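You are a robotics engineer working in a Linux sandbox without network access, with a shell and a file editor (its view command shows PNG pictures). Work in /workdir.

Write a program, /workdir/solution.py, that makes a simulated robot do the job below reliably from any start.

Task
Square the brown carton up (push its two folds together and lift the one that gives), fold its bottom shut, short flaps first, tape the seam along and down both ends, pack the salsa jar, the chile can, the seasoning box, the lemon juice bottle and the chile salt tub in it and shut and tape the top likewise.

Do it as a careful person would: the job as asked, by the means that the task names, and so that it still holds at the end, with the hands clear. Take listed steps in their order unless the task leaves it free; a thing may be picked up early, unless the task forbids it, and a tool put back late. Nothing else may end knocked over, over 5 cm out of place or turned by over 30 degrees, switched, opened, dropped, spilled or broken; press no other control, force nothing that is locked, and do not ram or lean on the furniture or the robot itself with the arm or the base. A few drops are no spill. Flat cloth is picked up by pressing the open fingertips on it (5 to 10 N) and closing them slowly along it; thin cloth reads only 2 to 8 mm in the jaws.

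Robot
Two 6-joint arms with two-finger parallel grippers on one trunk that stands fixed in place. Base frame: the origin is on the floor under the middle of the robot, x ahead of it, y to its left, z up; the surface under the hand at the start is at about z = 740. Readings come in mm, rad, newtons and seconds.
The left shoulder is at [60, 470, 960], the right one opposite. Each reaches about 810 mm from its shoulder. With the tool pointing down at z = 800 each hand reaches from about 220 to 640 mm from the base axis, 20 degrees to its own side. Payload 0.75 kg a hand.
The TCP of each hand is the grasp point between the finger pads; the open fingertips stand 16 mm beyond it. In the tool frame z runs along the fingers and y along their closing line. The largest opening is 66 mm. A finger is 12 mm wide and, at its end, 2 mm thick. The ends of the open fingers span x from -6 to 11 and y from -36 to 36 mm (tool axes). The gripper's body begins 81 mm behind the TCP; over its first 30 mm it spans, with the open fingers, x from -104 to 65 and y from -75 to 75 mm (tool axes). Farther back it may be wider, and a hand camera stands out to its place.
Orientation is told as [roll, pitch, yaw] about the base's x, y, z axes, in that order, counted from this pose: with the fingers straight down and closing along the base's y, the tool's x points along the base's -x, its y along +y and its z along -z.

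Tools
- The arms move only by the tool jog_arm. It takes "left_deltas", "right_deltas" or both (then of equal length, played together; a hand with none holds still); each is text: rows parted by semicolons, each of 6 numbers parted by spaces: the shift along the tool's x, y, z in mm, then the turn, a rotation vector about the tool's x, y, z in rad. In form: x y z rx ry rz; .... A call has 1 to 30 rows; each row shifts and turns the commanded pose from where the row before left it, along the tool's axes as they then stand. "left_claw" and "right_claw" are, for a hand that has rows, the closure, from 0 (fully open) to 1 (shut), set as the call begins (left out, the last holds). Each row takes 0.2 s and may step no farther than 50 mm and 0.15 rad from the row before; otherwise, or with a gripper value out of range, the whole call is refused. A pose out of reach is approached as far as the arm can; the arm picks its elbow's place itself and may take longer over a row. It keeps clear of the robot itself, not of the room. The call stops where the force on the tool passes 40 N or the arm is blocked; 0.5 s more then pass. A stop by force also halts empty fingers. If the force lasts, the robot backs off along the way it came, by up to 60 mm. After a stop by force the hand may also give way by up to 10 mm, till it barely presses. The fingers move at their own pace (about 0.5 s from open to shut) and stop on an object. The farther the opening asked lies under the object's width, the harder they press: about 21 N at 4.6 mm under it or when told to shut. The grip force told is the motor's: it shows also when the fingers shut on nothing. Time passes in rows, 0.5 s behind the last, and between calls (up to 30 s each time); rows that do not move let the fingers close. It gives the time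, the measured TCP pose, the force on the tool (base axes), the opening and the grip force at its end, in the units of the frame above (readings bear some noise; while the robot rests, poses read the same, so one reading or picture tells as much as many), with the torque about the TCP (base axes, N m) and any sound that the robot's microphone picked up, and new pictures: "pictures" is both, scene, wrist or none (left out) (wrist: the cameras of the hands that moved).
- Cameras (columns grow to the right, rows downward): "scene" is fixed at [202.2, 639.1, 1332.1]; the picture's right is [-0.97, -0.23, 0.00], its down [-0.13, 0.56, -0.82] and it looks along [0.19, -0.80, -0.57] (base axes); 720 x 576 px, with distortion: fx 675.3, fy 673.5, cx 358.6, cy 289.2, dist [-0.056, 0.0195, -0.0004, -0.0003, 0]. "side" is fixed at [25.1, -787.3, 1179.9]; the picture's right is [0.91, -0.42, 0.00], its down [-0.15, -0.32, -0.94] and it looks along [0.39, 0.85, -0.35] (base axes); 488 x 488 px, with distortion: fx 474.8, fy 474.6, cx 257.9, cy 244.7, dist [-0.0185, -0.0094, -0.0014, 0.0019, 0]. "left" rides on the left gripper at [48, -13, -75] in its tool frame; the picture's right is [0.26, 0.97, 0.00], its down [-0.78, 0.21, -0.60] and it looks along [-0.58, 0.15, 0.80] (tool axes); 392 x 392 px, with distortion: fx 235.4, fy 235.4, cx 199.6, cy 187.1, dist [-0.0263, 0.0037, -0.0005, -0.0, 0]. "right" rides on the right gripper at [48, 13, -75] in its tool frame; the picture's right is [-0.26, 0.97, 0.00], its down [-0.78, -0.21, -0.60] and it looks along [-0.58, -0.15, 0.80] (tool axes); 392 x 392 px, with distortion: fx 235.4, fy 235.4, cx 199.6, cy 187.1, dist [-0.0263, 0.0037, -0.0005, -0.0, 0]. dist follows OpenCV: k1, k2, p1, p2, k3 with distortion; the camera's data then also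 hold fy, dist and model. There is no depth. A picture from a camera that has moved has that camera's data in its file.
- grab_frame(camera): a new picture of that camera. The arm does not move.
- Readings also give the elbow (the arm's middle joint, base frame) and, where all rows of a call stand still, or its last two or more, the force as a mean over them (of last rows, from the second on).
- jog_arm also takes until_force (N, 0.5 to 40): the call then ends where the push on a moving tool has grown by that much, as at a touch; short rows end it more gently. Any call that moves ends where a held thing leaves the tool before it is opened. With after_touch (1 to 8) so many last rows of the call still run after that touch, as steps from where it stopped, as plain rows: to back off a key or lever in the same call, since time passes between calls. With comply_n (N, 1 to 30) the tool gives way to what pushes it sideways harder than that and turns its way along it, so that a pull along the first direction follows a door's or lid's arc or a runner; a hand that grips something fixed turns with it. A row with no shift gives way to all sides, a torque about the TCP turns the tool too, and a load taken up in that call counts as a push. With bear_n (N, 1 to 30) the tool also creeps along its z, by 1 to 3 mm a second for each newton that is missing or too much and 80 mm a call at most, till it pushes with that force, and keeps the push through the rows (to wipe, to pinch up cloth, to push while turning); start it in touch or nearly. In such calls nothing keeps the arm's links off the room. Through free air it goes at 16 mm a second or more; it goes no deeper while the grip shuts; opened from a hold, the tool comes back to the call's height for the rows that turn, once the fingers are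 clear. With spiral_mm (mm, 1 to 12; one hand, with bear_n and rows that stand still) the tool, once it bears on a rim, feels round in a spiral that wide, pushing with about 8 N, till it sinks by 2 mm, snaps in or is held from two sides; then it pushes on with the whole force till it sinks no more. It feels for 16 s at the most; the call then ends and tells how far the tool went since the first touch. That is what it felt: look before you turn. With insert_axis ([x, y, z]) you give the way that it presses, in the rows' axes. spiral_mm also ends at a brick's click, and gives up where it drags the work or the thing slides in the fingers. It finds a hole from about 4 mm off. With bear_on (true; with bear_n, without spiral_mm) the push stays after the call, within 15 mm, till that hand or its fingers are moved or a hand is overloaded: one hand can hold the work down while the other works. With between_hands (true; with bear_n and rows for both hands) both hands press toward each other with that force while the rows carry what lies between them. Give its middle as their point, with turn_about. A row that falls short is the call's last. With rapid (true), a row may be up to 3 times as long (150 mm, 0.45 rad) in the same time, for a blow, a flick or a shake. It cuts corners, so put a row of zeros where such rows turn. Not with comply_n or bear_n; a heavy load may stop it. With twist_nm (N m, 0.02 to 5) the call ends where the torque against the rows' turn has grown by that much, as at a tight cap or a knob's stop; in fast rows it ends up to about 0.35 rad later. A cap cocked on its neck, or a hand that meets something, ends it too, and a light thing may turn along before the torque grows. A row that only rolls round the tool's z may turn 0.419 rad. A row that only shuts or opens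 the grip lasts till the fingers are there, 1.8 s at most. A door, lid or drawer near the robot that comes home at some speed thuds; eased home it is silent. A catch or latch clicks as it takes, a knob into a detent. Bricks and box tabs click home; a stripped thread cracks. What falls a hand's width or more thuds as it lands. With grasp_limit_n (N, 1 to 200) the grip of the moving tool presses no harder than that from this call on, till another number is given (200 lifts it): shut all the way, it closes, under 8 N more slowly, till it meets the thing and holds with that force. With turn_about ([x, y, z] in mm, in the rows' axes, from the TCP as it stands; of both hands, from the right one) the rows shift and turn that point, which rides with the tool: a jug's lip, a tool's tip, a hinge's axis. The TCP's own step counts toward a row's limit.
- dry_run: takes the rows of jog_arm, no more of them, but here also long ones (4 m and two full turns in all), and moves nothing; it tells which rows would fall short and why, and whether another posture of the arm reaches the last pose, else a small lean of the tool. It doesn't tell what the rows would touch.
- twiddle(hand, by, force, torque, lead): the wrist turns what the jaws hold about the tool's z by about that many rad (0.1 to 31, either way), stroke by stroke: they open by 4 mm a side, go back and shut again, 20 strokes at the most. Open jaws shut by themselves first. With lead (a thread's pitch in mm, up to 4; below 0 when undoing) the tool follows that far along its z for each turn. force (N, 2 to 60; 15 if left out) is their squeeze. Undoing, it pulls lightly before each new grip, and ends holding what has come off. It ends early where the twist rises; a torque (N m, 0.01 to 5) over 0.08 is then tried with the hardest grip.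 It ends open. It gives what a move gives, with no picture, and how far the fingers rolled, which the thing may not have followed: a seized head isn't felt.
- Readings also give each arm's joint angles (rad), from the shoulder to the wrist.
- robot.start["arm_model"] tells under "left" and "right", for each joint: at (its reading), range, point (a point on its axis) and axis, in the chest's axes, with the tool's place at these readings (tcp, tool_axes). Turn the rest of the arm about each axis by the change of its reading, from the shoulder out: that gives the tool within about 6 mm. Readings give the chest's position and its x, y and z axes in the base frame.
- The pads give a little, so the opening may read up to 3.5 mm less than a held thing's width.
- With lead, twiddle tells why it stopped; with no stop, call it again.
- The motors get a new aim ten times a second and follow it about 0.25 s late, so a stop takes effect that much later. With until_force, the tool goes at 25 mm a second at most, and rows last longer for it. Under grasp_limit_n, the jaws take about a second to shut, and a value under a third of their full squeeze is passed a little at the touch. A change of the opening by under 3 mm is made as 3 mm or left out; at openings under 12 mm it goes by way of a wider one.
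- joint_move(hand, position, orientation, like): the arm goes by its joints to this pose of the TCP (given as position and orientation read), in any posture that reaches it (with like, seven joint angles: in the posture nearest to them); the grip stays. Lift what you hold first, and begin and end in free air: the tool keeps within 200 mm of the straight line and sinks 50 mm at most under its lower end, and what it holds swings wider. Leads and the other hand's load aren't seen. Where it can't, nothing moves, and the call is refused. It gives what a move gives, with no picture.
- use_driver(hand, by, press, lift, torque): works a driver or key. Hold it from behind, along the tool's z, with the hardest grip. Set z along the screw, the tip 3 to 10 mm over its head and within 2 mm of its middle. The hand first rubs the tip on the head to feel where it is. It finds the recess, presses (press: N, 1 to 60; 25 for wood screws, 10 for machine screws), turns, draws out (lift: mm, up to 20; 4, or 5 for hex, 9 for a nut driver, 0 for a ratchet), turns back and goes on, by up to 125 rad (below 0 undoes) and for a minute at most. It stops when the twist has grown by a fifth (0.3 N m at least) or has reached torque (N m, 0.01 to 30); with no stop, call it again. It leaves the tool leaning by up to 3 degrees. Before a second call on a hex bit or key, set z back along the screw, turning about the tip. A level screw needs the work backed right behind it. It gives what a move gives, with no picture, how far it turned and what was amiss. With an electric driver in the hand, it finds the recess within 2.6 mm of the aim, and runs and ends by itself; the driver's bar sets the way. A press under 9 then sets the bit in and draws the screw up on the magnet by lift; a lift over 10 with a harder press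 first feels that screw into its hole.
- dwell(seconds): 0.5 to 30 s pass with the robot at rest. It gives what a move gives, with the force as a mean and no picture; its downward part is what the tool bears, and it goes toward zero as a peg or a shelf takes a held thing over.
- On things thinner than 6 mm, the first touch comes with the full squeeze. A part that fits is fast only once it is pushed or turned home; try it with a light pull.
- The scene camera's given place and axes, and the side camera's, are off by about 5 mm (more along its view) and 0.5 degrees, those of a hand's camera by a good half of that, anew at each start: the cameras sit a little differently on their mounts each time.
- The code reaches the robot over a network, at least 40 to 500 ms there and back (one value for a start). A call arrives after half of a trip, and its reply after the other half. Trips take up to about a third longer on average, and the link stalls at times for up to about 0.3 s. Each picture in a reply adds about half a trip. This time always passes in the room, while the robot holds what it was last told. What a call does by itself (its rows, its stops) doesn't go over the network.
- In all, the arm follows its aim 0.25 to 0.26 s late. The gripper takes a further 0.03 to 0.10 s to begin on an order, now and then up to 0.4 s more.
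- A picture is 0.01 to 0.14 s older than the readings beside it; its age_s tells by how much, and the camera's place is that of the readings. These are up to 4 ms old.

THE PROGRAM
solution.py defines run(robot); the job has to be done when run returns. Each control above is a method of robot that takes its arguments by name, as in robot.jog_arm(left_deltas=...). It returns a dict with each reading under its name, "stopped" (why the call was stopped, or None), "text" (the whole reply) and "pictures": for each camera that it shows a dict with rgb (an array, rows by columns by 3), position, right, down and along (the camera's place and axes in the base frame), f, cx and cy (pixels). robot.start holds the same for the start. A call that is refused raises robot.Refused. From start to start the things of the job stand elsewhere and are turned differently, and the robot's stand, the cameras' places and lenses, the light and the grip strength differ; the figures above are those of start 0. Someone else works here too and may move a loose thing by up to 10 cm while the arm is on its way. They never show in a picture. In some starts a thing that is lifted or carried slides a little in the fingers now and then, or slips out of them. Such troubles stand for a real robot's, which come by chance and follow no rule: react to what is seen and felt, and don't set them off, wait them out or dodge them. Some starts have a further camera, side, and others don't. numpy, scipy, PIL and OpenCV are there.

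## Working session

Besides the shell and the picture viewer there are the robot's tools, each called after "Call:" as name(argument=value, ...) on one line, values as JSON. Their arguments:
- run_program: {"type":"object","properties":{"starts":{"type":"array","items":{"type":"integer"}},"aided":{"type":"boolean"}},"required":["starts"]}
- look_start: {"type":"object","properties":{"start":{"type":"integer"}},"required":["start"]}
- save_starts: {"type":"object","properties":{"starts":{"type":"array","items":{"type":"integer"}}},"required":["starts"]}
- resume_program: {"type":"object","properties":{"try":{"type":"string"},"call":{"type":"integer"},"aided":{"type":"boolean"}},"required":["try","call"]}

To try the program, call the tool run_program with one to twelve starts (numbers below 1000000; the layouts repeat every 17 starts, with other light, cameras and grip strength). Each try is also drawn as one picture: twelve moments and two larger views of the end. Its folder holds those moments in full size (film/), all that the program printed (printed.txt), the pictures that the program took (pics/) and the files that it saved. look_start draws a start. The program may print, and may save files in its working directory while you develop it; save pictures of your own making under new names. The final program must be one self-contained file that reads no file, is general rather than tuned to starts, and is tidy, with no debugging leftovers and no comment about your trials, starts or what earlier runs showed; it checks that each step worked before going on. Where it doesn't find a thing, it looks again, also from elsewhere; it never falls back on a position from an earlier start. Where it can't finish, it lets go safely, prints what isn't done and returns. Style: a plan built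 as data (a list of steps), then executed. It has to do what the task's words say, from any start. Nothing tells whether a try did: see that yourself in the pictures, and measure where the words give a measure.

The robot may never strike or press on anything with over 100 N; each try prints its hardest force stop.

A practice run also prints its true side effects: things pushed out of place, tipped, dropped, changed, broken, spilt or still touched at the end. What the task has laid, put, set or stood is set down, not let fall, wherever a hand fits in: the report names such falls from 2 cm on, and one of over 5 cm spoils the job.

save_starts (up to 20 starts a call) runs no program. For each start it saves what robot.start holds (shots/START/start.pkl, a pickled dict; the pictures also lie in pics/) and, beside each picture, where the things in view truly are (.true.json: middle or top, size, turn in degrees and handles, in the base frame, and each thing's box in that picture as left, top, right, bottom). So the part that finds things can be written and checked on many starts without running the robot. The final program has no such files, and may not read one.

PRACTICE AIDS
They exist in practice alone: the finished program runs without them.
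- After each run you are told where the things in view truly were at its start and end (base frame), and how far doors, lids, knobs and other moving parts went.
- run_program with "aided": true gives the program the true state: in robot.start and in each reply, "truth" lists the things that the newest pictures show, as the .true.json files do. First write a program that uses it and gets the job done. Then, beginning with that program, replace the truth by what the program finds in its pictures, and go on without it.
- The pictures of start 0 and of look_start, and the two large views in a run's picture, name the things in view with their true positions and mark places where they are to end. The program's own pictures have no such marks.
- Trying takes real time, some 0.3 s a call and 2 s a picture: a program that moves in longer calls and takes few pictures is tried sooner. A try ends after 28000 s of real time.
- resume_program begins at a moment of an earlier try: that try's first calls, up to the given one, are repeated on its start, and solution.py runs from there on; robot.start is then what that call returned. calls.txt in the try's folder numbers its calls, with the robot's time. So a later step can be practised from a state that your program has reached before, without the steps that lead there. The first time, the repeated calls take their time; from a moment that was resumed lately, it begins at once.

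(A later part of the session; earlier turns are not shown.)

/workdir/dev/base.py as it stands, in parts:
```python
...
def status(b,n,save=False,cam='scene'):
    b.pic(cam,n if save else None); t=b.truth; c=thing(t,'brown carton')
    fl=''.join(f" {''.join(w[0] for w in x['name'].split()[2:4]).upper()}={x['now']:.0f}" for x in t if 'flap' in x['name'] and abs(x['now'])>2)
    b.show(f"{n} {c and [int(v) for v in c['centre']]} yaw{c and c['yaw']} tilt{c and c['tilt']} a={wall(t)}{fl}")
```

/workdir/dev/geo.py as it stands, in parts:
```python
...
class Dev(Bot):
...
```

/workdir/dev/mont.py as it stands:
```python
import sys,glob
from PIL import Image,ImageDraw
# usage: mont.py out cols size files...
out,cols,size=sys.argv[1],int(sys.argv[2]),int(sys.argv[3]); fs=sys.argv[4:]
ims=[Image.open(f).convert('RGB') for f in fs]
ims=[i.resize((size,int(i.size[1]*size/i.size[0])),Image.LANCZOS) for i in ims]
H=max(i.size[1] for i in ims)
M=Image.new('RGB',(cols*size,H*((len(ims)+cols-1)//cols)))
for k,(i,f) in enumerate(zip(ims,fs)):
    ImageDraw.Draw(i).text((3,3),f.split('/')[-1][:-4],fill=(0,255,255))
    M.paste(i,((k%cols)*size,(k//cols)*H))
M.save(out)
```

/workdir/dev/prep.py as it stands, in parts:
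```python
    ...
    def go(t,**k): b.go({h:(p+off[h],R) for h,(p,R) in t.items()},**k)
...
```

View /workdir/pics/m.png

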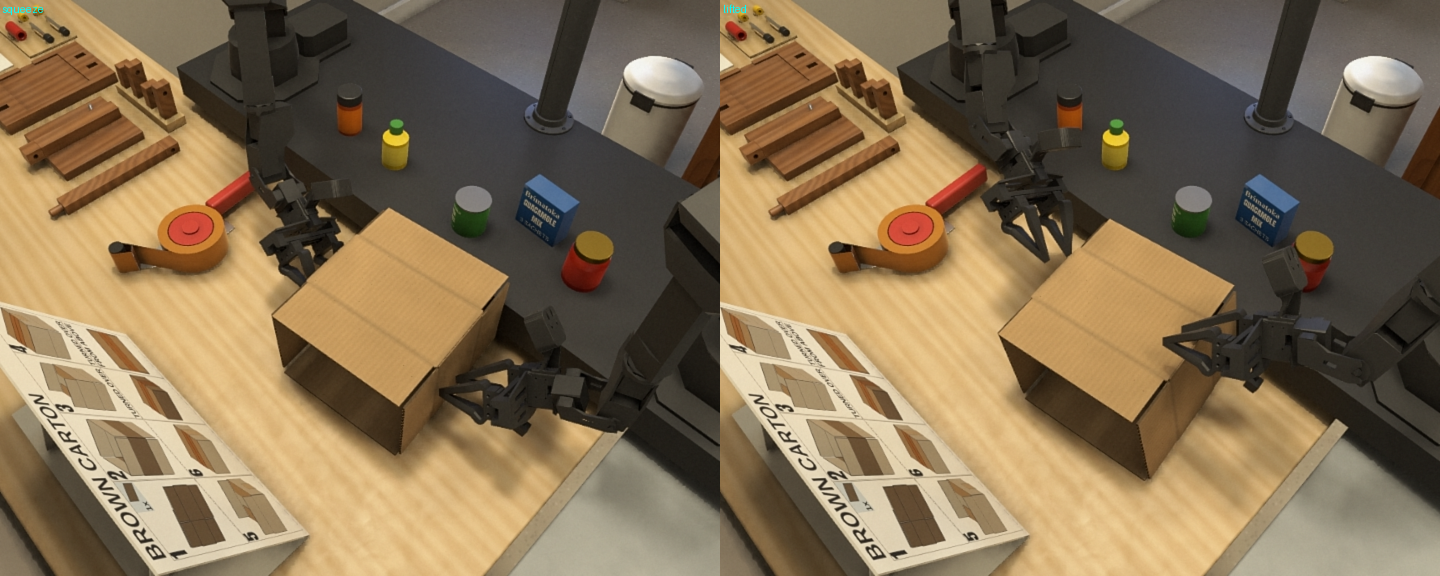

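```bash
cd /workdir; wc -l dev/*.py; cat solution.py
```

```text
  196 dev/base.py
   38 dev/cam.py
   38 dev/fake.py
  116 dev/geo.py
   27 dev/layouts.py
   12 dev/mont.py
   50 dev/prep.py
  477 total
import sys; sys.path.insert(0,'/workdir/dev')
from prep import *
def run(robot):
    b=Dev(robot)
    st=lambda n,s=False: status(b,n,s)
    b.by('right',(0,0,60),step=10); b.by('right',(0,-80,50)); st('free'); C,u,v=carton(b)
    roll_over(b,C+72*UP,np.array([310,20,863.]),u,v,-35,90,st)
    for t in b.truth:
        if 'carton' in t['name']: print(t['name'][12:],t.get('centre'),t.get('pivot'),t.get('axis'),t.get('now'))
```

```bash
cd /workdir; cat dev/base.py; cat dev/prep.py
```

```text
import numpy as np, json, os, sys, time, pickle
from scipy.spatial.transform import Rotation as Rot
np.set_printoptions(precision=2, suppress=True, linewidth=200)
R0 = np.diag([-1.0, 1.0, -1.0])
def rpy2R(o): return Rot.from_euler('xyz', o).as_matrix() @ R0
def R2rpy(R): return Rot.from_matrix(R @ R0).as_euler('xyz')
def rv(v): return Rot.from_rotvec(v).as_matrix()
def logR(R): return Rot.from_matrix(R).as_rotvec()
def unit(v): v=np.asarray(v,float); return v/np.linalg.norm(v)
def frame(z, y=None, x=None):
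    z=unit(z)
    if y is not None:
        y=np.asarray(y,float); y=unit(y-z*(y@z)); x=np.cross(y,z)
    else:
        x=np.asarray(x,float); x=unit(x-z*(x@z)); y=np.cross(z,x)
    return np.column_stack([x,y,z])
def pose(r,h): return np.array(r[h+'_position'],float), rpy2R(r[h+'_orientation'])
def rows_between(p0,R0_,p1,R1,step=40,turn=0.12,n=None):
    w=logR(R0_.T@R1)
    if n is None: n=max(1,int(np.ceil(max(np.linalg.norm(p1-p0)/step,np.linalg.norm(w)/turn))))
    rows=[];R=R0_
    for i in range(n):
        rows.append(np.r_[R.T@((p1-p0)/n), w/n]); R=R@rv(w/n)
    return rows
def txt(rows): return '; '.join(' '.join('%.4f'%v for v in r) for r in rows)

class Kin:
    """product of exponentials from arm_model"""
    def __init__(s, m, chest):
        idx=[0,1,3,4,5,6]
        s.q0=np.array(m['at'])[idx]; s.lim=np.array(m['range'])[idx]
        s.pt=np.array(m['point'])[idx]+chest; s.ax=np.array([unit(a) for a in np.array(m['axis'])[idx]])
        s.p0=np.array(m['tcp'])+chest
        u,_,vt=np.linalg.svd(np.array(m['tool_axes']).T); s.R0=u@vt
    def chain(s,q):
        R=np.eye(3); t=np.zeros(3); pts=[]; axs=[]
        for i in range(6):
            pts.append(R@s.pt[i]+t); axs.append(R@s.ax[i])
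            Ri=rv(s.ax[i]*(q[i]-s.q0[i]))
            t=R@(s.pt[i]-Ri@s.pt[i])+t; R=R@Ri
        return R@s.p0+t, R@s.R0, np.array(pts), np.array(axs)
    def fk(s,q): return s.chain(q)[:2]
    def jac(s,q):
        p,R,pts,axs=s.chain(q)
        return np.vstack([np.cross(axs,p-pts).T,axs.T])
    def ik(s,p,R,q,iters=60):
        q=np.array(q,float); W=np.array([1,1,1,200,200,200.])
        for _ in range(iters):
            pc,Rc,pts,axs=s.chain(q)
            e=np.r_[p-pc,logR(R@Rc.T)]*W
            if np.linalg.norm(e)<0.05: break
            J=np.vstack([np.cross(axs,pc-pts).T,axs.T])*W[:,None]
            dq=J.T@np.linalg.solve(J@J.T+25*np.eye(6),e)
            dq*=min(1,0.3/np.abs(dq).max())
            q=np.clip(q+dq,s.lim[:,0],s.lim[:,1])
        return q,np.linalg.norm(e)
def q6(r,h): return np.array(r[h+'_joint angles'])[[0,1,3,4,5,6]]
def q7(q): return [float(v) for v in np.insert(q,2,0.0)]

class Bot:
    def __init__(s,robot):
        s.robot=robot; s.r=robot.start; s.log=[]
        s.cmd={h:pose(s.r,h) for h in('left','right')}
        s.npic=0; s.mem={}; s.hist={}; s.truth=s.r.get('truth')
        if s.r.get('time_s',0)>0:
            import glob
            key=(s.r['time_s'],tuple(s.r['right_position']),tuple(s.r['left_position']))
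            near=lambda k: abs(k[0]-key[0])<0.8 and np.abs(np.r_[k[1],k[2]]-np.r_[key[1],key[2]]).max()<1.0
            for f in sorted(glob.glob('/workdir/runs/*/hist.pkl'))[::-1]:
                try: H=pickle.load(open(f,'rb'))
                except Exception: continue
                ks=[k for k in H if near(k)]
                if ks: s.cmd,s.mem=pickle.loads(H[ks[0]]); break
            else: print('no saved state')
    def save(s):
        key=(s.r['time_s'],tuple(s.r['right_position']),tuple(s.r['left_position']))
        if (type(s.robot).__name__=='Fake'): return
        s.hist[key]=pickle.dumps((s.cmd,s.mem)); pickle.dump(s.hist,open('hist.pkl','wb'))
        s.log.append({k:v for k,v in s.r.items() if k not in('pictures','text')}); pickle.dump(s.log,open('replies.pkl','wb'))
    def pose(s,h): return pose(s.r,h)
    def force(s,h): return np.array(s.r.get(h+'_mean force',s.r[h+'_wrist_force']))
    def jog(s,paths,claw={},**kw):
        """paths: hand -> list of (p,R) row poses"""
        n=max(len(v) for v in paths.values())
        for i0 in range(0,n,30):
            args=dict(kw); new={}
            m=min(30,n-i0)
            for h,pl in paths.items():
                p,R=s.cmd[h]; rows=[]
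                for i in range(i0,i0+m):
                    p1,R1=pl[min(i,len(pl)-1)]
                    rows.append(np.r_[R.T@(p1-p),logR(R.T@R1)]); p,R=p1,R1
                args[h+'_deltas']=txt(rows); new[h]=(p,R)
                if h in claw: args[h+'_claw']=claw[h]
            s.r=s.robot.jog_arm(**args)
            s.cmd.update(new)
            if s.r['stopped']:
                print('  STOP',s.r['stopped'])
                for h in paths: s.cmd[h]=s.pose(h)
                s.save()
                if 'until_force' not in kw and not s.mem.get('lax'): raise SystemError('stop')
                break
            s.save()
        return s.r
    def line(s,a,b,step=40,turn=0.12,n=None):
        (p0,Ra),(p1,Rb)=a,b; p1=np.array(p1,float)
        w=logR(Ra.T@Rb)
        if n is None: n=max(1,int(np.ceil(max(np.linalg.norm(p1-p0)/step,np.linalg.norm(w)/turn))))
        return [(p0+(p1-p0)*k/n,Ra@rv(w*k/n)) for k in range(1,n+1)]
    def go(s,tg,claw={},step=40,turn=0.12,**kw):
        tg={h:(np.array(p,float),R if R is not None else s.cmd[h][1]) for h,(p,R) in tg.items()}
        n=max(len(s.line(s.cmd[h],tg[h],step,turn)) for h in tg)
        return s.jog({h:s.line(s.cmd[h],tg[h],n=n) for h in tg},claw,**kw)
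    def to(s,h,p,R=None,claw=None,**kw):
        return s.go({h:(p,R)},{h:claw} if claw is not None else {},**kw)
    def by(s,h,d,claw=None,**kw):
        return s.to(h,s.cmd[h][0]+np.array(d,float),None,claw,**kw)
    def claw(s,h,c,**kw): return s.jog({h:[s.cmd[h]]*2},{h:c},**kw)
    def settle(s,h,p,R=None,tol=1.5,n=4):
        p=np.array(p,float)
        for i in range(n):
            pm,Rm=s.pose(h); e=p-pm
            w=logR(R@Rm.T) if R is not None else np.zeros(3)
            if np.linalg.norm(e)<tol and np.linalg.norm(w)<0.015: break
            pc,Rc=s.cmd[h]; s.to(h,pc+e,rv(w)@Rc)
    def show(s,tag=''):
        o=f"{tag} t={s.r['time_s']}"
        for h in('left','right'):
            o+=f" | {h[0]} p={s.pose(h)[0].round(0)} d={(s.cmd[h][0]-s.pose(h)[0]).round(0)} F={s.force(h).round(0)} g={s.r[h+'_finger_gap']}"
        print(o)
    def pic(s,cam,name=None):
        r=s.robot.grab_frame(camera=cam); pic=r['pictures'][cam]
        s.truth=r.get('truth')
        if name and not (type(s.robot).__name__=='Fake'):
            from PIL import Image
            Image.fromarray(pic['rgb']).save(name+'.png')
            pickle.dump(dict(pic=pic,r={k:v for k,v in s.r.items() if k!='pictures'},truth=r.get('truth'),cmd=dict(s.cmd)),open(name+'.pkl','wb'))
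        return pic
def thing(truth,name):
    for t in truth or []:
        if t['name']==name: return t
def brief(truth):
    o=''
    for t in truth or []:
        n=t['name'].replace('brown carton','').strip() or 'carton'
        if 'now' in t: o+=f" {''.join(w[0] for w in n.split()).upper()}={t['now']:.0f}"
        elif n in('carton','red tape gun'): o+=f" {n}{np.array(t['centre']).astype(int)} yaw{t['yaw']:.0f} tilt{t['tilt']}"
    return o
CAMR={'left':np.array([[0.26,0.97,0.0],[-0.78,0.21,-0.60],[-0.58,0.15,0.80]]).T,'right':np.array([[-0.26,0.97,0.0],[-0.78,-0.21,-0.60],[-0.58,-0.15,0.80]]).T}
CAMP={'left':np.array([48,-13,-75.]),'right':np.array([48,13,-75.])}

def gun_pose(truth):
    from scipy.optimize import least_squares
    g=thing(truth,'red tape gun'); c=np.array(g['centre']); d=np.array(g['handles'][0])-c
    hg=np.array([-93.8,-16.9,0]); best=None
    def f(w):
        R=rv(w); x=R[:,0]; hx=np.hypot(x[0],x[1])
        dy=(np.degrees(np.arctan2(x[1],x[0]))-g['yaw']+180)%360-180
        return np.r_[R@hg-d, 2*(np.degrees(np.arccos(np.clip(R[2,2],-1,1)))-g['tilt']), dy*hx*(hx>0.3)]
    rng=np.random.default_rng(0); sols=[]
    for k in range(12):
        r=least_squares(f,Rot.random(random_state=rng).as_rotvec()); sols.append((r.cost,rv(r.x)))
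    sols.sort(key=lambda a:a[0])
    return c,sols
ROLLER=np.array([141.5,-50.5,0])
def gun_in_tool(b,h='right',prior=None):
    c,sols=gun_pose(b.truth); p,R=b.pose(h)
    good=[S for cost,S in sols if cost<sols[0][0]+4]
    Rg=max(good,key=lambda S:(R.T@S)[1,1] if prior is None else np.trace(prior.T@R.T@S))
    return R.T@(c+Rg@ROLLER-p), R.T@Rg
def gunR(n_deg,travel):
    """gun rotation: plane vertical, travel dir horizontal; n = direction of 'down' in gun frame"""
    t=unit(travel); d=np.array([0,0,-1.]); n=np.radians(n_deg)
    x=d*np.cos(n)+t*np.sin(n); y=d*np.sin(n)-t*np.cos(n)
    return np.column_stack([x,y,np.cross(x,y)])
def tool_for(G,roller,Rg):
    R=Rg@G[1].T; return np.array(roller,float)-R@G[0],R
def look(h,target,campos,up=(0,0,1)):
    """tool pose so the hand camera at campos looks at target; picture 'up' (tool +x side) roughly along up"""
    z=unit(np.array(target,float)-campos); d=-np.array(up,float); d=unit(d-z*(d@z)); Rc=np.column_stack([np.cross(d,z),d,z])
    u,_,vt=np.linalg.svd(CAMR[h]); R=Rc@(u@vt).T
    return np.array(campos,float)-R@CAMP[h],R

def tipat(tip,R,off=(0,0,16)):
    return np.array(tip,float)-R@np.array(off,float),R
def rad(d): return np.radians(d)
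UP=np.array([0,0,1.])
def hdir(deg): return np.array([np.cos(rad(deg)),np.sin(rad(deg)),0.])
def wall(t):
    for n,f in (('left wall',lambda a:a),('right wall',lambda a:a),('back wall',lambda a:180-a)):
        w=thing(t,'brown carton '+n)
        if w: return f(w['now'])
def status(b,n,save=False,cam='scene'):
    b.pic(cam,n if save else None); t=b.truth; c=thing(t,'brown carton')
    fl=''.join(f" {''.join(w[0] for w in x['name'].split()[2:4]).upper()}={x['now']:.0f}" for x in t if 'flap' in x['name'] and abs(x['now'])>2)
    b.show(f"{n} {c and [int(v) for v in c['centre']]} yaw{c and c['yaw']} tilt{c and c['tilt']} a={wall(t)}{fl}")
from geo import *
SH={'left':np.array([60,470,0.]),'right':np.array([60,-470,0.])}
DOWN=frame(-UP,x=(-1,0,0))
def park(b,h,name,spot,lean):
    b.mem['skip']=list(GROC)
    for k in range(2):
        t=b.T(name); c=np.array(t['centre']); top=t['foot_top_z'][1]
        def R(at):
            d=unit((at-SH[h])*[1,1,0]); 
            if name=='seasoning box' and at is c: d=hdir(t['yaw']); d*=np.sign(d@(at-SH[h]))
            return frame(d*np.sin(rad(lean))-UP*np.cos(rad(lean)),x=-d)
        g=np.r_[c[:2],top-(18 if 'lemon' not in name else 36)]; Rg=R(c)
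        b.fly({h:(np.r_[g[:2],880],Rg)},{h:0}); b.to(h,g+50*UP); b.settle(h,g+50*UP,Rg,tol=2,n=1)
        b.pic(h)
        if np.linalg.norm(b.T(name)['centre']-c)<3: break
    b.by(h,(0,0,-50),step=15); b.claw(h,1); z0=b.pose(h)[0][2]
    b.by(h,(0,0,195)); s=np.array([*spot,0.])
    b.fly({h:(np.r_[spot,z0+195],R(s))}); b.by(h,(0,0,-105),step=12); b.claw(h,0); b.by(h,(0,0,80))
def clear7(b):
    b.pic('scene'); b.pic('side')
    park(b,'left','salsa jar',(60,240),0)
    park(b,'left','seasoning box',(20,140),0)
    park(b,'left','chile can',(90,60),20)
    b.fly({'left':((330,280,980),DOWN)})
    park(b,'right','chile salt tub',(50,-220),15)
    park(b,'right','lemon juice bottle',(60,-110),20)
    b.fly({'right':((330,-200,980),DOWN)})
def carton(b):
    c=b.T('brown carton'); C=np.array(c['centre']); C[2]=740; u=hdir(c['yaw']); return C,u,np.cross(UP,u)
def side_R(u,v,s,psi,lean):
    """hand on side s (+1 right, -1 left) pointing at the short wall; wrist offset psi from up toward far"""
    o=UP*np.cos(rad(psi))+v*np.sin(rad(psi))
    return frame(-s*u*np.sin(rad(lean))-o*np.cos(rad(lean)),x=-o)
def roll_over(b,M,M2,u,v,psi0,dpsi,st,lift=50,lean=65,sq=12,claw=0.2,u2=None):
    S={'left':-1,'right':1}
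    def at(M,psi,d,u=u,v=v): return {h:tipat(M+s*u*(109+d),side_R(u,v,s,psi,lean),(6,0,16)) for h,s in S.items()}
    
    for h in S: b.enter(h,[t[h] for t in(at(M+130*UP,psi0,55),at(M,psi0,0),at(M+lift*UP,psi0,0),at(M2+lift*UP,psi0+dpsi/2,0),at(M2+lift*UP,psi0+dpsi,0),at(M2,psi0+dpsi,0))],claw)
    b.go(at(M,psi0,25),step=15)
    for h,t in at(M,psi0,15).items(): b.settle(h,*t,tol=2,n=2)
    off={h:b.cmd[h][0]-at(M,psi0,15)[h][0] for h in S}
    def go(t,**k): b.go({h:(p+off[h],R) for h,(p,R) in t.items()},**k)
    go(at(M,psi0,-sq),step=4); st('squeeze',True)
    top=max(M[2],M2[2])+lift
    go(at(np.r_[M[:2],top],psi0,-sq),step=10); st('lifted',True)
    for k in range(1,7):
        P=M+(M2-M)*k/6; go(at(np.r_[P[:2],top],psi0+dpsi*k/6,-sq),turn=0.08,step=10)
        if k%3==0: st(f'turn{k}',True)
    go(at(M2-6*UP,psi0+dpsi,-sq),step=6); st('down',True)
    go(at(M2-6*UP,psi0+dpsi,35),step=6); st('open',True)
```

```bash
cd /workdir; cat dev/geo.py; cat dev/fake.py
```

```text
from base import *
def boxpts(lo,hi,d=8):
    g=[np.linspace(a,b,max(2,int(np.ceil((b-a)/d))+1)) for a,b in zip(lo,hi)]
    P=np.stack(np.meshgrid(*g,indexing='ij'),-1).reshape(-1,3)
    return P[((P<=np.array(lo)+1e-6)|(P>=np.array(hi)-1e-6)).any(1)]
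def hand_points(gap,side):
    """tool frame; returns dict part->points"""
    F=[]
    for t in np.arange(0,86,6.):
        w=min(6+22*t/58,28); yi=gap/2+min(t,60)*0.1; yo=gap/2+2+min(t,60)*0.42
        for s in(-1,1):
            for x in np.linspace(-w,w,3):
                F+= [(x,s*yi,16-t),(x,s*yo,16-t)]
    cy=-13 if side=='left' else 13
    return dict(finger=np.array(F),rail=boxpts((-22,-75,-92),(22,75,-69)),cam=boxpts((44,cy-10,-89),(65,cy+10,-66)),
        mount=boxpts((-112,-33,-129),(-22,33,-89)),body=boxpts((-35,-32,-230),(35,32,-92),14))
GROC={'salsa jar':(28,76),'chile can':(27,60),'lemon juice bottle':(21,84),'chile salt tub':(21.5,82),'seasoning box':(42,78)}
def sd_cyl(P,c,r,top): 
    a=np.hypot(P[:,0]-c[0],P[:,1]-c[1])-r; z=P[:,2]-top
    return np.where((a>0)&(z>0),np.hypot(a,z),np.maximum(a,z))
def sd_box(P,c,yaw,sx,sy,top):
    u=hdir(yaw); v=np.cross(UP,u); d=P-np.r_[c[:2],0]
    q=np.stack([abs(d@u)-sx/2,abs(d@v)-sy/2,P[:,2]-top],1)
def obstacles(T,skip=()):
    O={'table':lambda P:P[:,2]-740,'platform':lambda P:sd_box(P,np.array([-135,0]),0,600,1200,833)}
    for n,t in T.items():
        if n in skip: continue
        if n=='seasoning box': O[n]=lambda P,t=t:sd_box(P,np.array(t['centre']),t['yaw'],76,34,818)
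        elif n in GROC: O[n]=lambda P,t=t,n=n:sd_cyl(P,t['centre'],GROC[n][0],740+GROC[n][1])
        elif n=='red tape gun':
            c=np.array(t['centre']); u=hdir(t['yaw']); v=np.cross(UP,u)
            O['roll']=lambda P,c=c,u=u,v=v:sd_cyl(P,c+36*u+8.5*v,54,798)
            O['handle']=lambda P,c=c,u=u,v=v,t=t:sd_box(P,c-89*u-17*v,t['yaw'],128,20,784)
            O['nose']=lambda P,c=c,u=u,v=v,t=t:sd_box(P,c+115*u-35*v,t['yaw'],80,60,795)
    return O
def clearance(h,p,R,gap,O,thr=6):
    out=[]
    for part,P in hand_points(gap,h).items():
        W=p+P@R.T
        for n,f in O.items():
            if part=='finger' and n=='table': continue
            d=f(W).min()
            if d<thr: out.append((n,part,round(float(d))))
    return out
class Dev(Bot):
    def __init__(s,robot):
        super().__init__(robot); s.mem.setdefault('T',{}); s.mem.setdefault('skip',[]); s.note(s.r.get('truth'))
        st=robot.start
        if 'arm_model' in st: s.mem['kin']={h:Kin(st['arm_model'][h],np.array(st['chest position'])) for h in('left','right')}
        s.kin=s.mem.get('kin')
    def note(s,truth):
        for t in truth or []: s.mem['T'][t['name']]=t
    def pic(s,cam,name=None):
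        p=super().pic(cam,name); s.note(s.truth); return p
    def T(s,n): return s.mem['T'].get(n)
    def jog(s,paths,claw={},**kw):
        O=obstacles(s.mem['T'],s.mem['skip'])
        for h,pl in paths.items():
            gap=66*(1-claw[h]) if h in claw else s.r[h+'_finger_gap']; worst={}
            for p,R in pl[::-2]:
                for n,part,d in clearance(h,p,R,gap,O,0): worst[n,part]=min(d,worst.get((n,part),9))
            if worst: print('  COLL',h,worst)
            if s.kin:
                q,e=s.follow(h,pl)
                if e>3:
                    print('  IK',h,round(e),q)
                    if not (type(s.robot).__name__=='Fake'): raise SystemError('ik')
        return super().jog(paths,claw,**kw)
    def iks(s,h,p,R):
        K=s.kin[h]; out=[]; q0=q6(s.r,h)
        for f in (0,1.4,-1.4):
            for w in (1.2,0.4,-0.6):
                for ro in (-2.2,0,2.2):
                    q,e=K.ik(np.array(p,float),R,[q0[0],0.5,1.4,f,w,ro],40)
                    if e<1 and not any(abs(q-o).max()<0.05 for o in out): out.append(q)
        return out
    def follow(s,h,pl,q=None):
        q=q6(s.r,h) if q is None else q; worst=0
        for p,R in pl: q,e=s.kin[h].ik(p,R,q,15); worst=max(worst,e)
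        return q,worst
    def route(s,h,p,R,step=45,turn=0.14):
        """straight line; rolls the long way round if the short way hits a limit"""
        p0,Ra=s.cmd[h]; p=np.array(p,float)
        ax=np.cross(Ra[:,2],R[:,2]); ang=np.arctan2(np.linalg.norm(ax),Ra[:,2]@R[:,2]); sw=unit(ax)*ang if ang>1e-6 else np.zeros(3)
        ro=logR((rv(sw)@Ra).T@R)[2]; best=None
        for r in (ro,ro-np.sign(ro)*2*np.pi):
            n=max(1,int(np.ceil(max(np.linalg.norm(p-p0)/step,np.hypot(ang,r)/turn))))
            pl=[(p0+(p-p0)*k/n,rv(sw*k/n)@Ra@rv([0,0,r*k/n])) for k in range(1,n+1)]
            e=s.follow(h,pl)[1]
            if e<2: return pl
            if best is None or e<best[0]: best=(e,pl)
        return best[1]
    def fly(s,tg,claw={},**kw):
        return s.jog({h:s.route(h,*t) for h,t in tg.items()},claw,**kw)
    def hop(s,h,p,R,q=None):
        if q is None: q=min(s.iks(h,p,R),key=lambda q:abs(q-q6(s.r,h)).sum())
        s.r=s.robot.joint_move(hand=h,position=[float(x) for x in p],orientation=[float(x) for x in R2rpy(R)],like=q7(q))
        s.cmd[h]=(np.array(p,float),R); s.save()
    def score(s,h,q,pl):
        K=s.kin[h]; m=9
        for p,R in pl:
            q,e=K.ik(p,R,q,30)
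            if e>2: return -e
            m=min(m,(q-K.lim[:,0]).min(),(K.lim[:,1]-q).min(),abs(q[4])*1.5)
        return m
    def enter(s,h,pl,claw=None):
        """go to pl[0] in a posture from which pl can be followed"""
        pl=[pl[0]]+sum([s.line(a,b_,25,0.12) for a,b_ in zip(pl,pl[1:])],[])
        r=s.route(h,*pl[0]); q,e=s.follow(h,r)
        if e<2 and s.score(h,q,pl)>0.25 and s.score(h,q6(s.r,h),r)>0.15:
            return s.jog({h:r},{} if claw is None else {h:claw})
        Q=s.iks(h,*pl[0]); sc=[s.score(h,q,pl) for q in Q]
        q=Q[int(np.argmax([min(x,0.5)-0.01*abs(q-q6(s.r,h)).sum() for x,q in zip(sc,Q)]))]
        print('  hop',h,q,np.round(sc,2)); s.hop(h,*pl[0],q)
        if claw is not None: s.claw(h,claw)
"""kinematic stand-in: python3 dev/fake.py START  |  python3 dev/fake.py RUN TIME"""
import sys,glob; sys.path.insert(0,'/workdir/dev'); sys.path.insert(0,'/workdir')
from geo import *
class Refused(Exception): pass
class Fake:
    fake=1; Refused=Refused
    def __init__(s,a):
        if len(a)==1:
            s.start=pickle.load(open(f'/workdir/shots/{a[0]}/start.pkl','rb'))
            T={}
            for f in glob.glob(f'/workdir/shots/{a[0]}/pics/*.true.json'): T.update({t['name']:t for t in json.load(open(f))['things']})
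            s.truth=s.start['truth']=list(T.values()); st=s.start
        else:
            d=glob.glob(f'/workdir/runs/{a[0]}_*')[0]; L=pickle.load(open(d+'/replies.pkl','rb'))
            s.start=min(L,key=lambda r:abs(r['time_s']-float(a[1]))); st=pickle.load(open(f"/workdir/shots/{int(d.split('start')[1])%17}/start.pkl",'rb'))
            H=pickle.load(open(d+'/hist.pkl','rb')); ks=sorted(H); k=[k for k in ks if k[0]>=s.start['time_s']-0.01]
            s.truth=list(pickle.loads(H[k[min(1,len(k)-1)]])[1]['T'].values()); s.cmd0=pickle.loads(H[k[0]])[0]
        s.K={h:Kin(st['arm_model'][h],np.array(st['chest position'])) for h in('left','right')}
        s.r={k:v for k,v in s.start.items() if k!='pictures'}; s.cmd=getattr(s,'cmd0',None) or {h:pose(s.r,h) for h in s.K}
    def put(s,h,q):
        p,R=s.cmd[h]; s.r[h+'_position']=list(p); s.r[h+'_orientation']=list(R2rpy(R)); s.r[h+'_joint angles']=q7(q); s.r['stopped']=None; s.r['text']=''
    def jog_arm(s,**k):
        for h in s.K:
            if h+'_deltas' in k:
                p,R=s.cmd[h]; q=q6(s.r,h)
                for row in k[h+'_deltas'].split(';'):
                    v=np.array(row.split(),float); p=p+R@v[:3]; R=R@rv(v[3:]); q,e=s.K[h].ik(p,R,q,15)
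                    assert np.linalg.norm(v[:3])<=50.01 and np.linalg.norm(v[3:])<=0.1501,v
                s.cmd[h]=(p,R); s.put(h,q)
                if h+'_claw' in k: s.r[h+'_finger_gap']=66*(1-k[h+'_claw'])
        return dict(s.r)
    def joint_move(s,hand,position,orientation,like):
        s.cmd[hand]=(np.array(position),rpy2R(orientation)); s.put(hand,np.array(like)[[0,1,3,4,5,6]]); return dict(s.r)
    def dwell(s,seconds): return dict(s.r)
    def grab_frame(s,camera): return dict(s.r,truth=s.truth,pictures={camera:{}})
import solution, base, builtins
base.Bot.show=lambda s,tag='': print(tag.split()[0] if tag else '',end=' ')
solution.run(Fake(sys.argv[1:]))
```

View /workdir/start0/pics/000_scene.png

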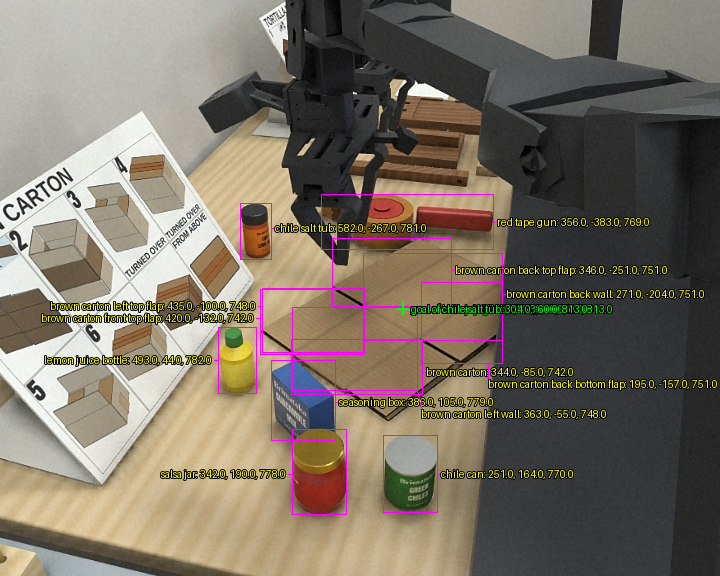

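```bash
cd /workdir; ls runs | tail -8; ls runs/048*; cat runs/048*/printed.txt | cut -c1-260; cat runs/048*/calls.txt | tail -40 | cut -c1-150
```

```text
042_start20
042_start7
043_start7
044_start7
045_start7
046_start7
047_start7
048_start7
calls.txt
down.pkl
down.png
film
film.png
hist.pkl
lifted.pkl
lifted.png
open.pkl
open.png
pics
printed.txt
replies.pkl
solution.py
squeeze.pkl
squeeze.png
turn3.pkl
turn3.png
turn6.pkl
turn6.png
free [301, 98, 742] yaw-88.0 tilt0 a=88.1 t=413.8 | l p=[295. 390. 936.] d=[-1.  3.  1.] F=[-0.  0.  0.] g=65.7 | r p=[319. -84. 969.] d=[-0.  1.  6.] F=[ 6. 10. -0.] g=65.7
  hop left [ 0.1  -0.2   2.72 -1.46 -1.06  0.  ] [0.37]
  hop right [ 0.81  0.12  2.32 -0.88 -0.67 -0.1 ] [-26.2    0.52]
squeeze [307, 102, 742] yaw-84.0 tilt0 a=88.6 t=433.8 | l p=[294. 216. 815.] d=[ -1. -12.  11.] F=[ -4.  12. -10.] g=52.6 | r p=[313. -23. 818.] d=[-10.  17.  11.] F=[ -3. -16.   6.] g=52.6
lifted [310, 149, 742] yaw-81.0 tilt0 a=76.7 t=437.8 | l p=[291. 206. 920.] d=[ 2. -3.  7.] F=[ 0.  0. -9.] g=52.6 | r p=[301. -10. 912.] d=[ 1.  4. 18.] F=[ 1. -0. -9.] g=52.6
turn3 [310, 149, 742] yaw-81.0 tilt0 a=76.7 t=443.7 | l p=[304. 167. 924.] d=[ 3. -2.  5.] F=[-6.  3.  2.] g=52.6 | r p=[312. -48. 925.] d=[4. 3. 7.] F=[-8. -4.  2.] g=52.6
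turn6 [308, 150, 742] yaw-81.0 tilt0 a=71.1 BT=7 t=449.8 | l p=[320. 128. 924.] d=[-1. -2.  0.] F=[-3.  3.  7.] g=52.6 | r p=[325. -86. 920.] d=[4. 2. 7.] F=[-8. -4.  4.] g=52.6
down [308, 194, 742] yaw-70.0 tilt0 a=31.4 t=453.5 | l p=[318. 126. 866.] d=[ 2. -0.  2.] F=[-2.  2.  7.] g=52.6 | r p=[325. -85. 866.] d=[4. 2. 5.] F=[-5. -4.  4.] g=52.6
open [305, 231, 742] yaw-61.0 tilt0 a=27.4 t=456.8 | l p=[315. 172. 859.] d=[2. 1. 9.] F=[ 6. -4. -8.] g=52.6 | r p=[ 327. -131.  857.] d=[ 3.  0. 14.] F=[ 7.  4. -9.] g=52.6
 [305.0, 231.0, 742.0] None None None
 inside None None None None
 back wall [366.0, 123.0, 810.0] [417.0, 31.0, 808.0] [-0.87, -0.49, 0.0] 152.6
 back bottom flap [288.0, 80.0, 810.0] [320.0, 97.0, 810.0] [0.49, -0.87, 0.0] 0.8
 back top flap [443.0, 166.0, 809.0] [412.0, 149.0, 810.0] [-0.49, 0.87, 0.0] 1.6
 right wall [387.0, 85.0, 774.0] [357.0, 140.0, 744.0] [-0.87, -0.49, 0.0] 27.4
 left wall [284.0, 270.0, 778.0] [315.0, 215.0, 808.0] [-0.87, -0.49, 0.0] 27.4
 right bottom flap [313.0, 43.0, 774.0] [344.0, 61.0, 774.0] [-0.43, 0.77, -0.46] -0.4
 left bottom flap [210.0, 228.0, 777.0] [241.0, 246.0, 778.0] [0.43, -0.77, 0.46] 1.1
 front bottom flap [228.0, 188.0, 742.0] [259.0, 206.0, 742.0] [-0.49, 0.87, 0.0] 0.5
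 left top flap [358.0, 311.0, 777.0] [327.0, 294.0, 778.0] [-0.43, 0.77, -0.46] 0.9
164 364.1 s grab_frame
165 366.2 s jog_arm
166 368.0 s jog_arm
167 369.8 s jog_arm
168 371.3 s jog_arm
169 371.6 s grab_frame
170 402.6 s dwell
171 404.2 s jog_arm
172 405.9 s jog_arm
173 407.7 s jog_arm
174 409.5 s jog_arm
175 409.9 s grab_frame
176 412.2 s jog_arm
177 413.8 s jog_arm
178 414.1 s grab_frame
179 418.2 s joint_move
180 419.7 s jog_arm
181 422.8 s joint_move
182 424.1 s jog_arm
183 426.9 s jog_arm
184 428.0 s jog_arm
185 429.1 s jog_arm
186 430.2 s jog_arm
187 431.4 s jog_arm
188 433.8 s jog_arm
189 434.2 s grab_frame
190 437.8 s jog_arm
191 438.2 s grab_frame
192 440.4 s jog_arm
193 442.0 s jog_arm
194 443.7 s jog_arm
195 444.1 s grab_frame
196 446.3 s jog_arm
197 448.1 s jog_arm
198 449.8 s jog_arm
199 450.2 s grab_frame
200 453.5 s jog_arm
201 453.8 s grab_frame
202 456.8 s jog_arm
203 457.2 s grab_frame
```

```bash
cd /workdir; python3 dev/mont.py /tmp/m.png 2 720 runs/048*/squeeze.png runs/048*/lifted.png
```

```text
(no output)
```

View /tmp/m.png

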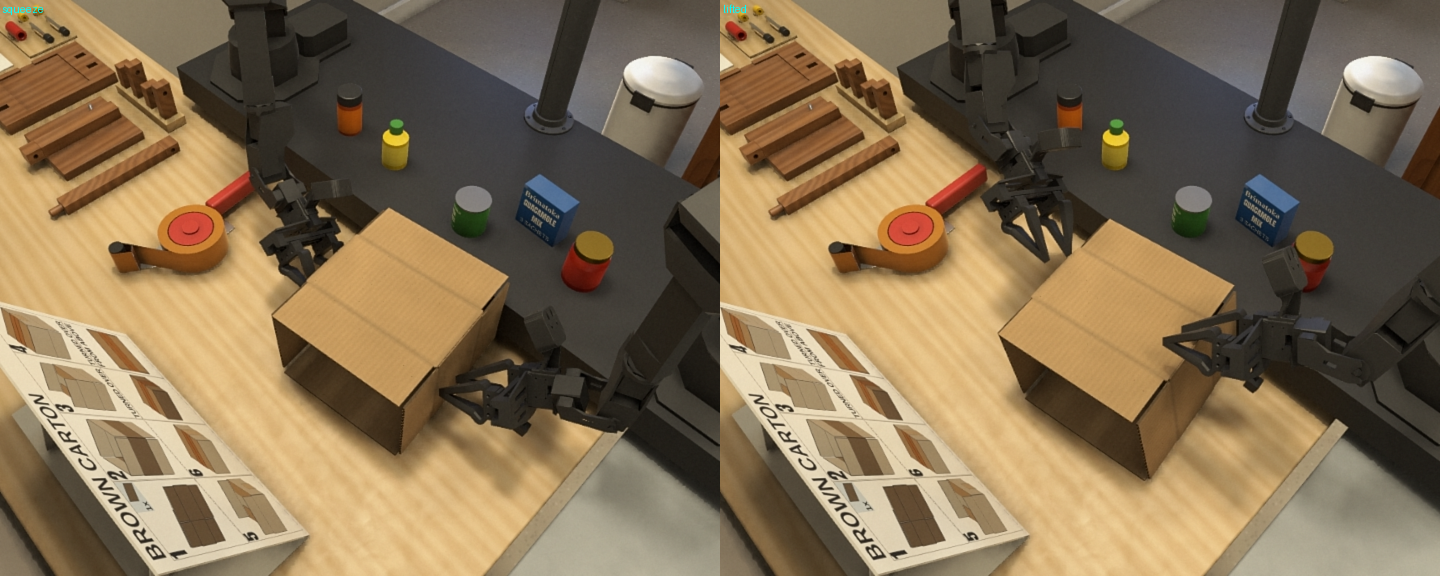

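```bash
cd /workdir; cat > solution.py <<'E'
import sys; sys.path.insert(0,'/workdir/dev')
from prep import *
def run(robot):
    b=Dev(robot)
    st=lambda n,s=False: status(b,n,s)
    def mv(d,**k): b.go({h:(b.cmd[h][0]+np.array(d,float),None) for h in('left','right')},**k)
    mv((35,-30,0),step=5); st('slid',True)
    for k in range(6):
        mv((0,0,10),step=3); st(f'up{k}',k%2)
E
```

```text
(no output)
```

Call:
resume_program(try="048", call=189, aided=true)

```text
refused: try: one of 038_start7, 039_start7, 040_start7, 041_start7, 042_start20, 042_start7, 043_start7, 044_start7, 045_start7, 046_start7, 047_start7, 048_start7
```

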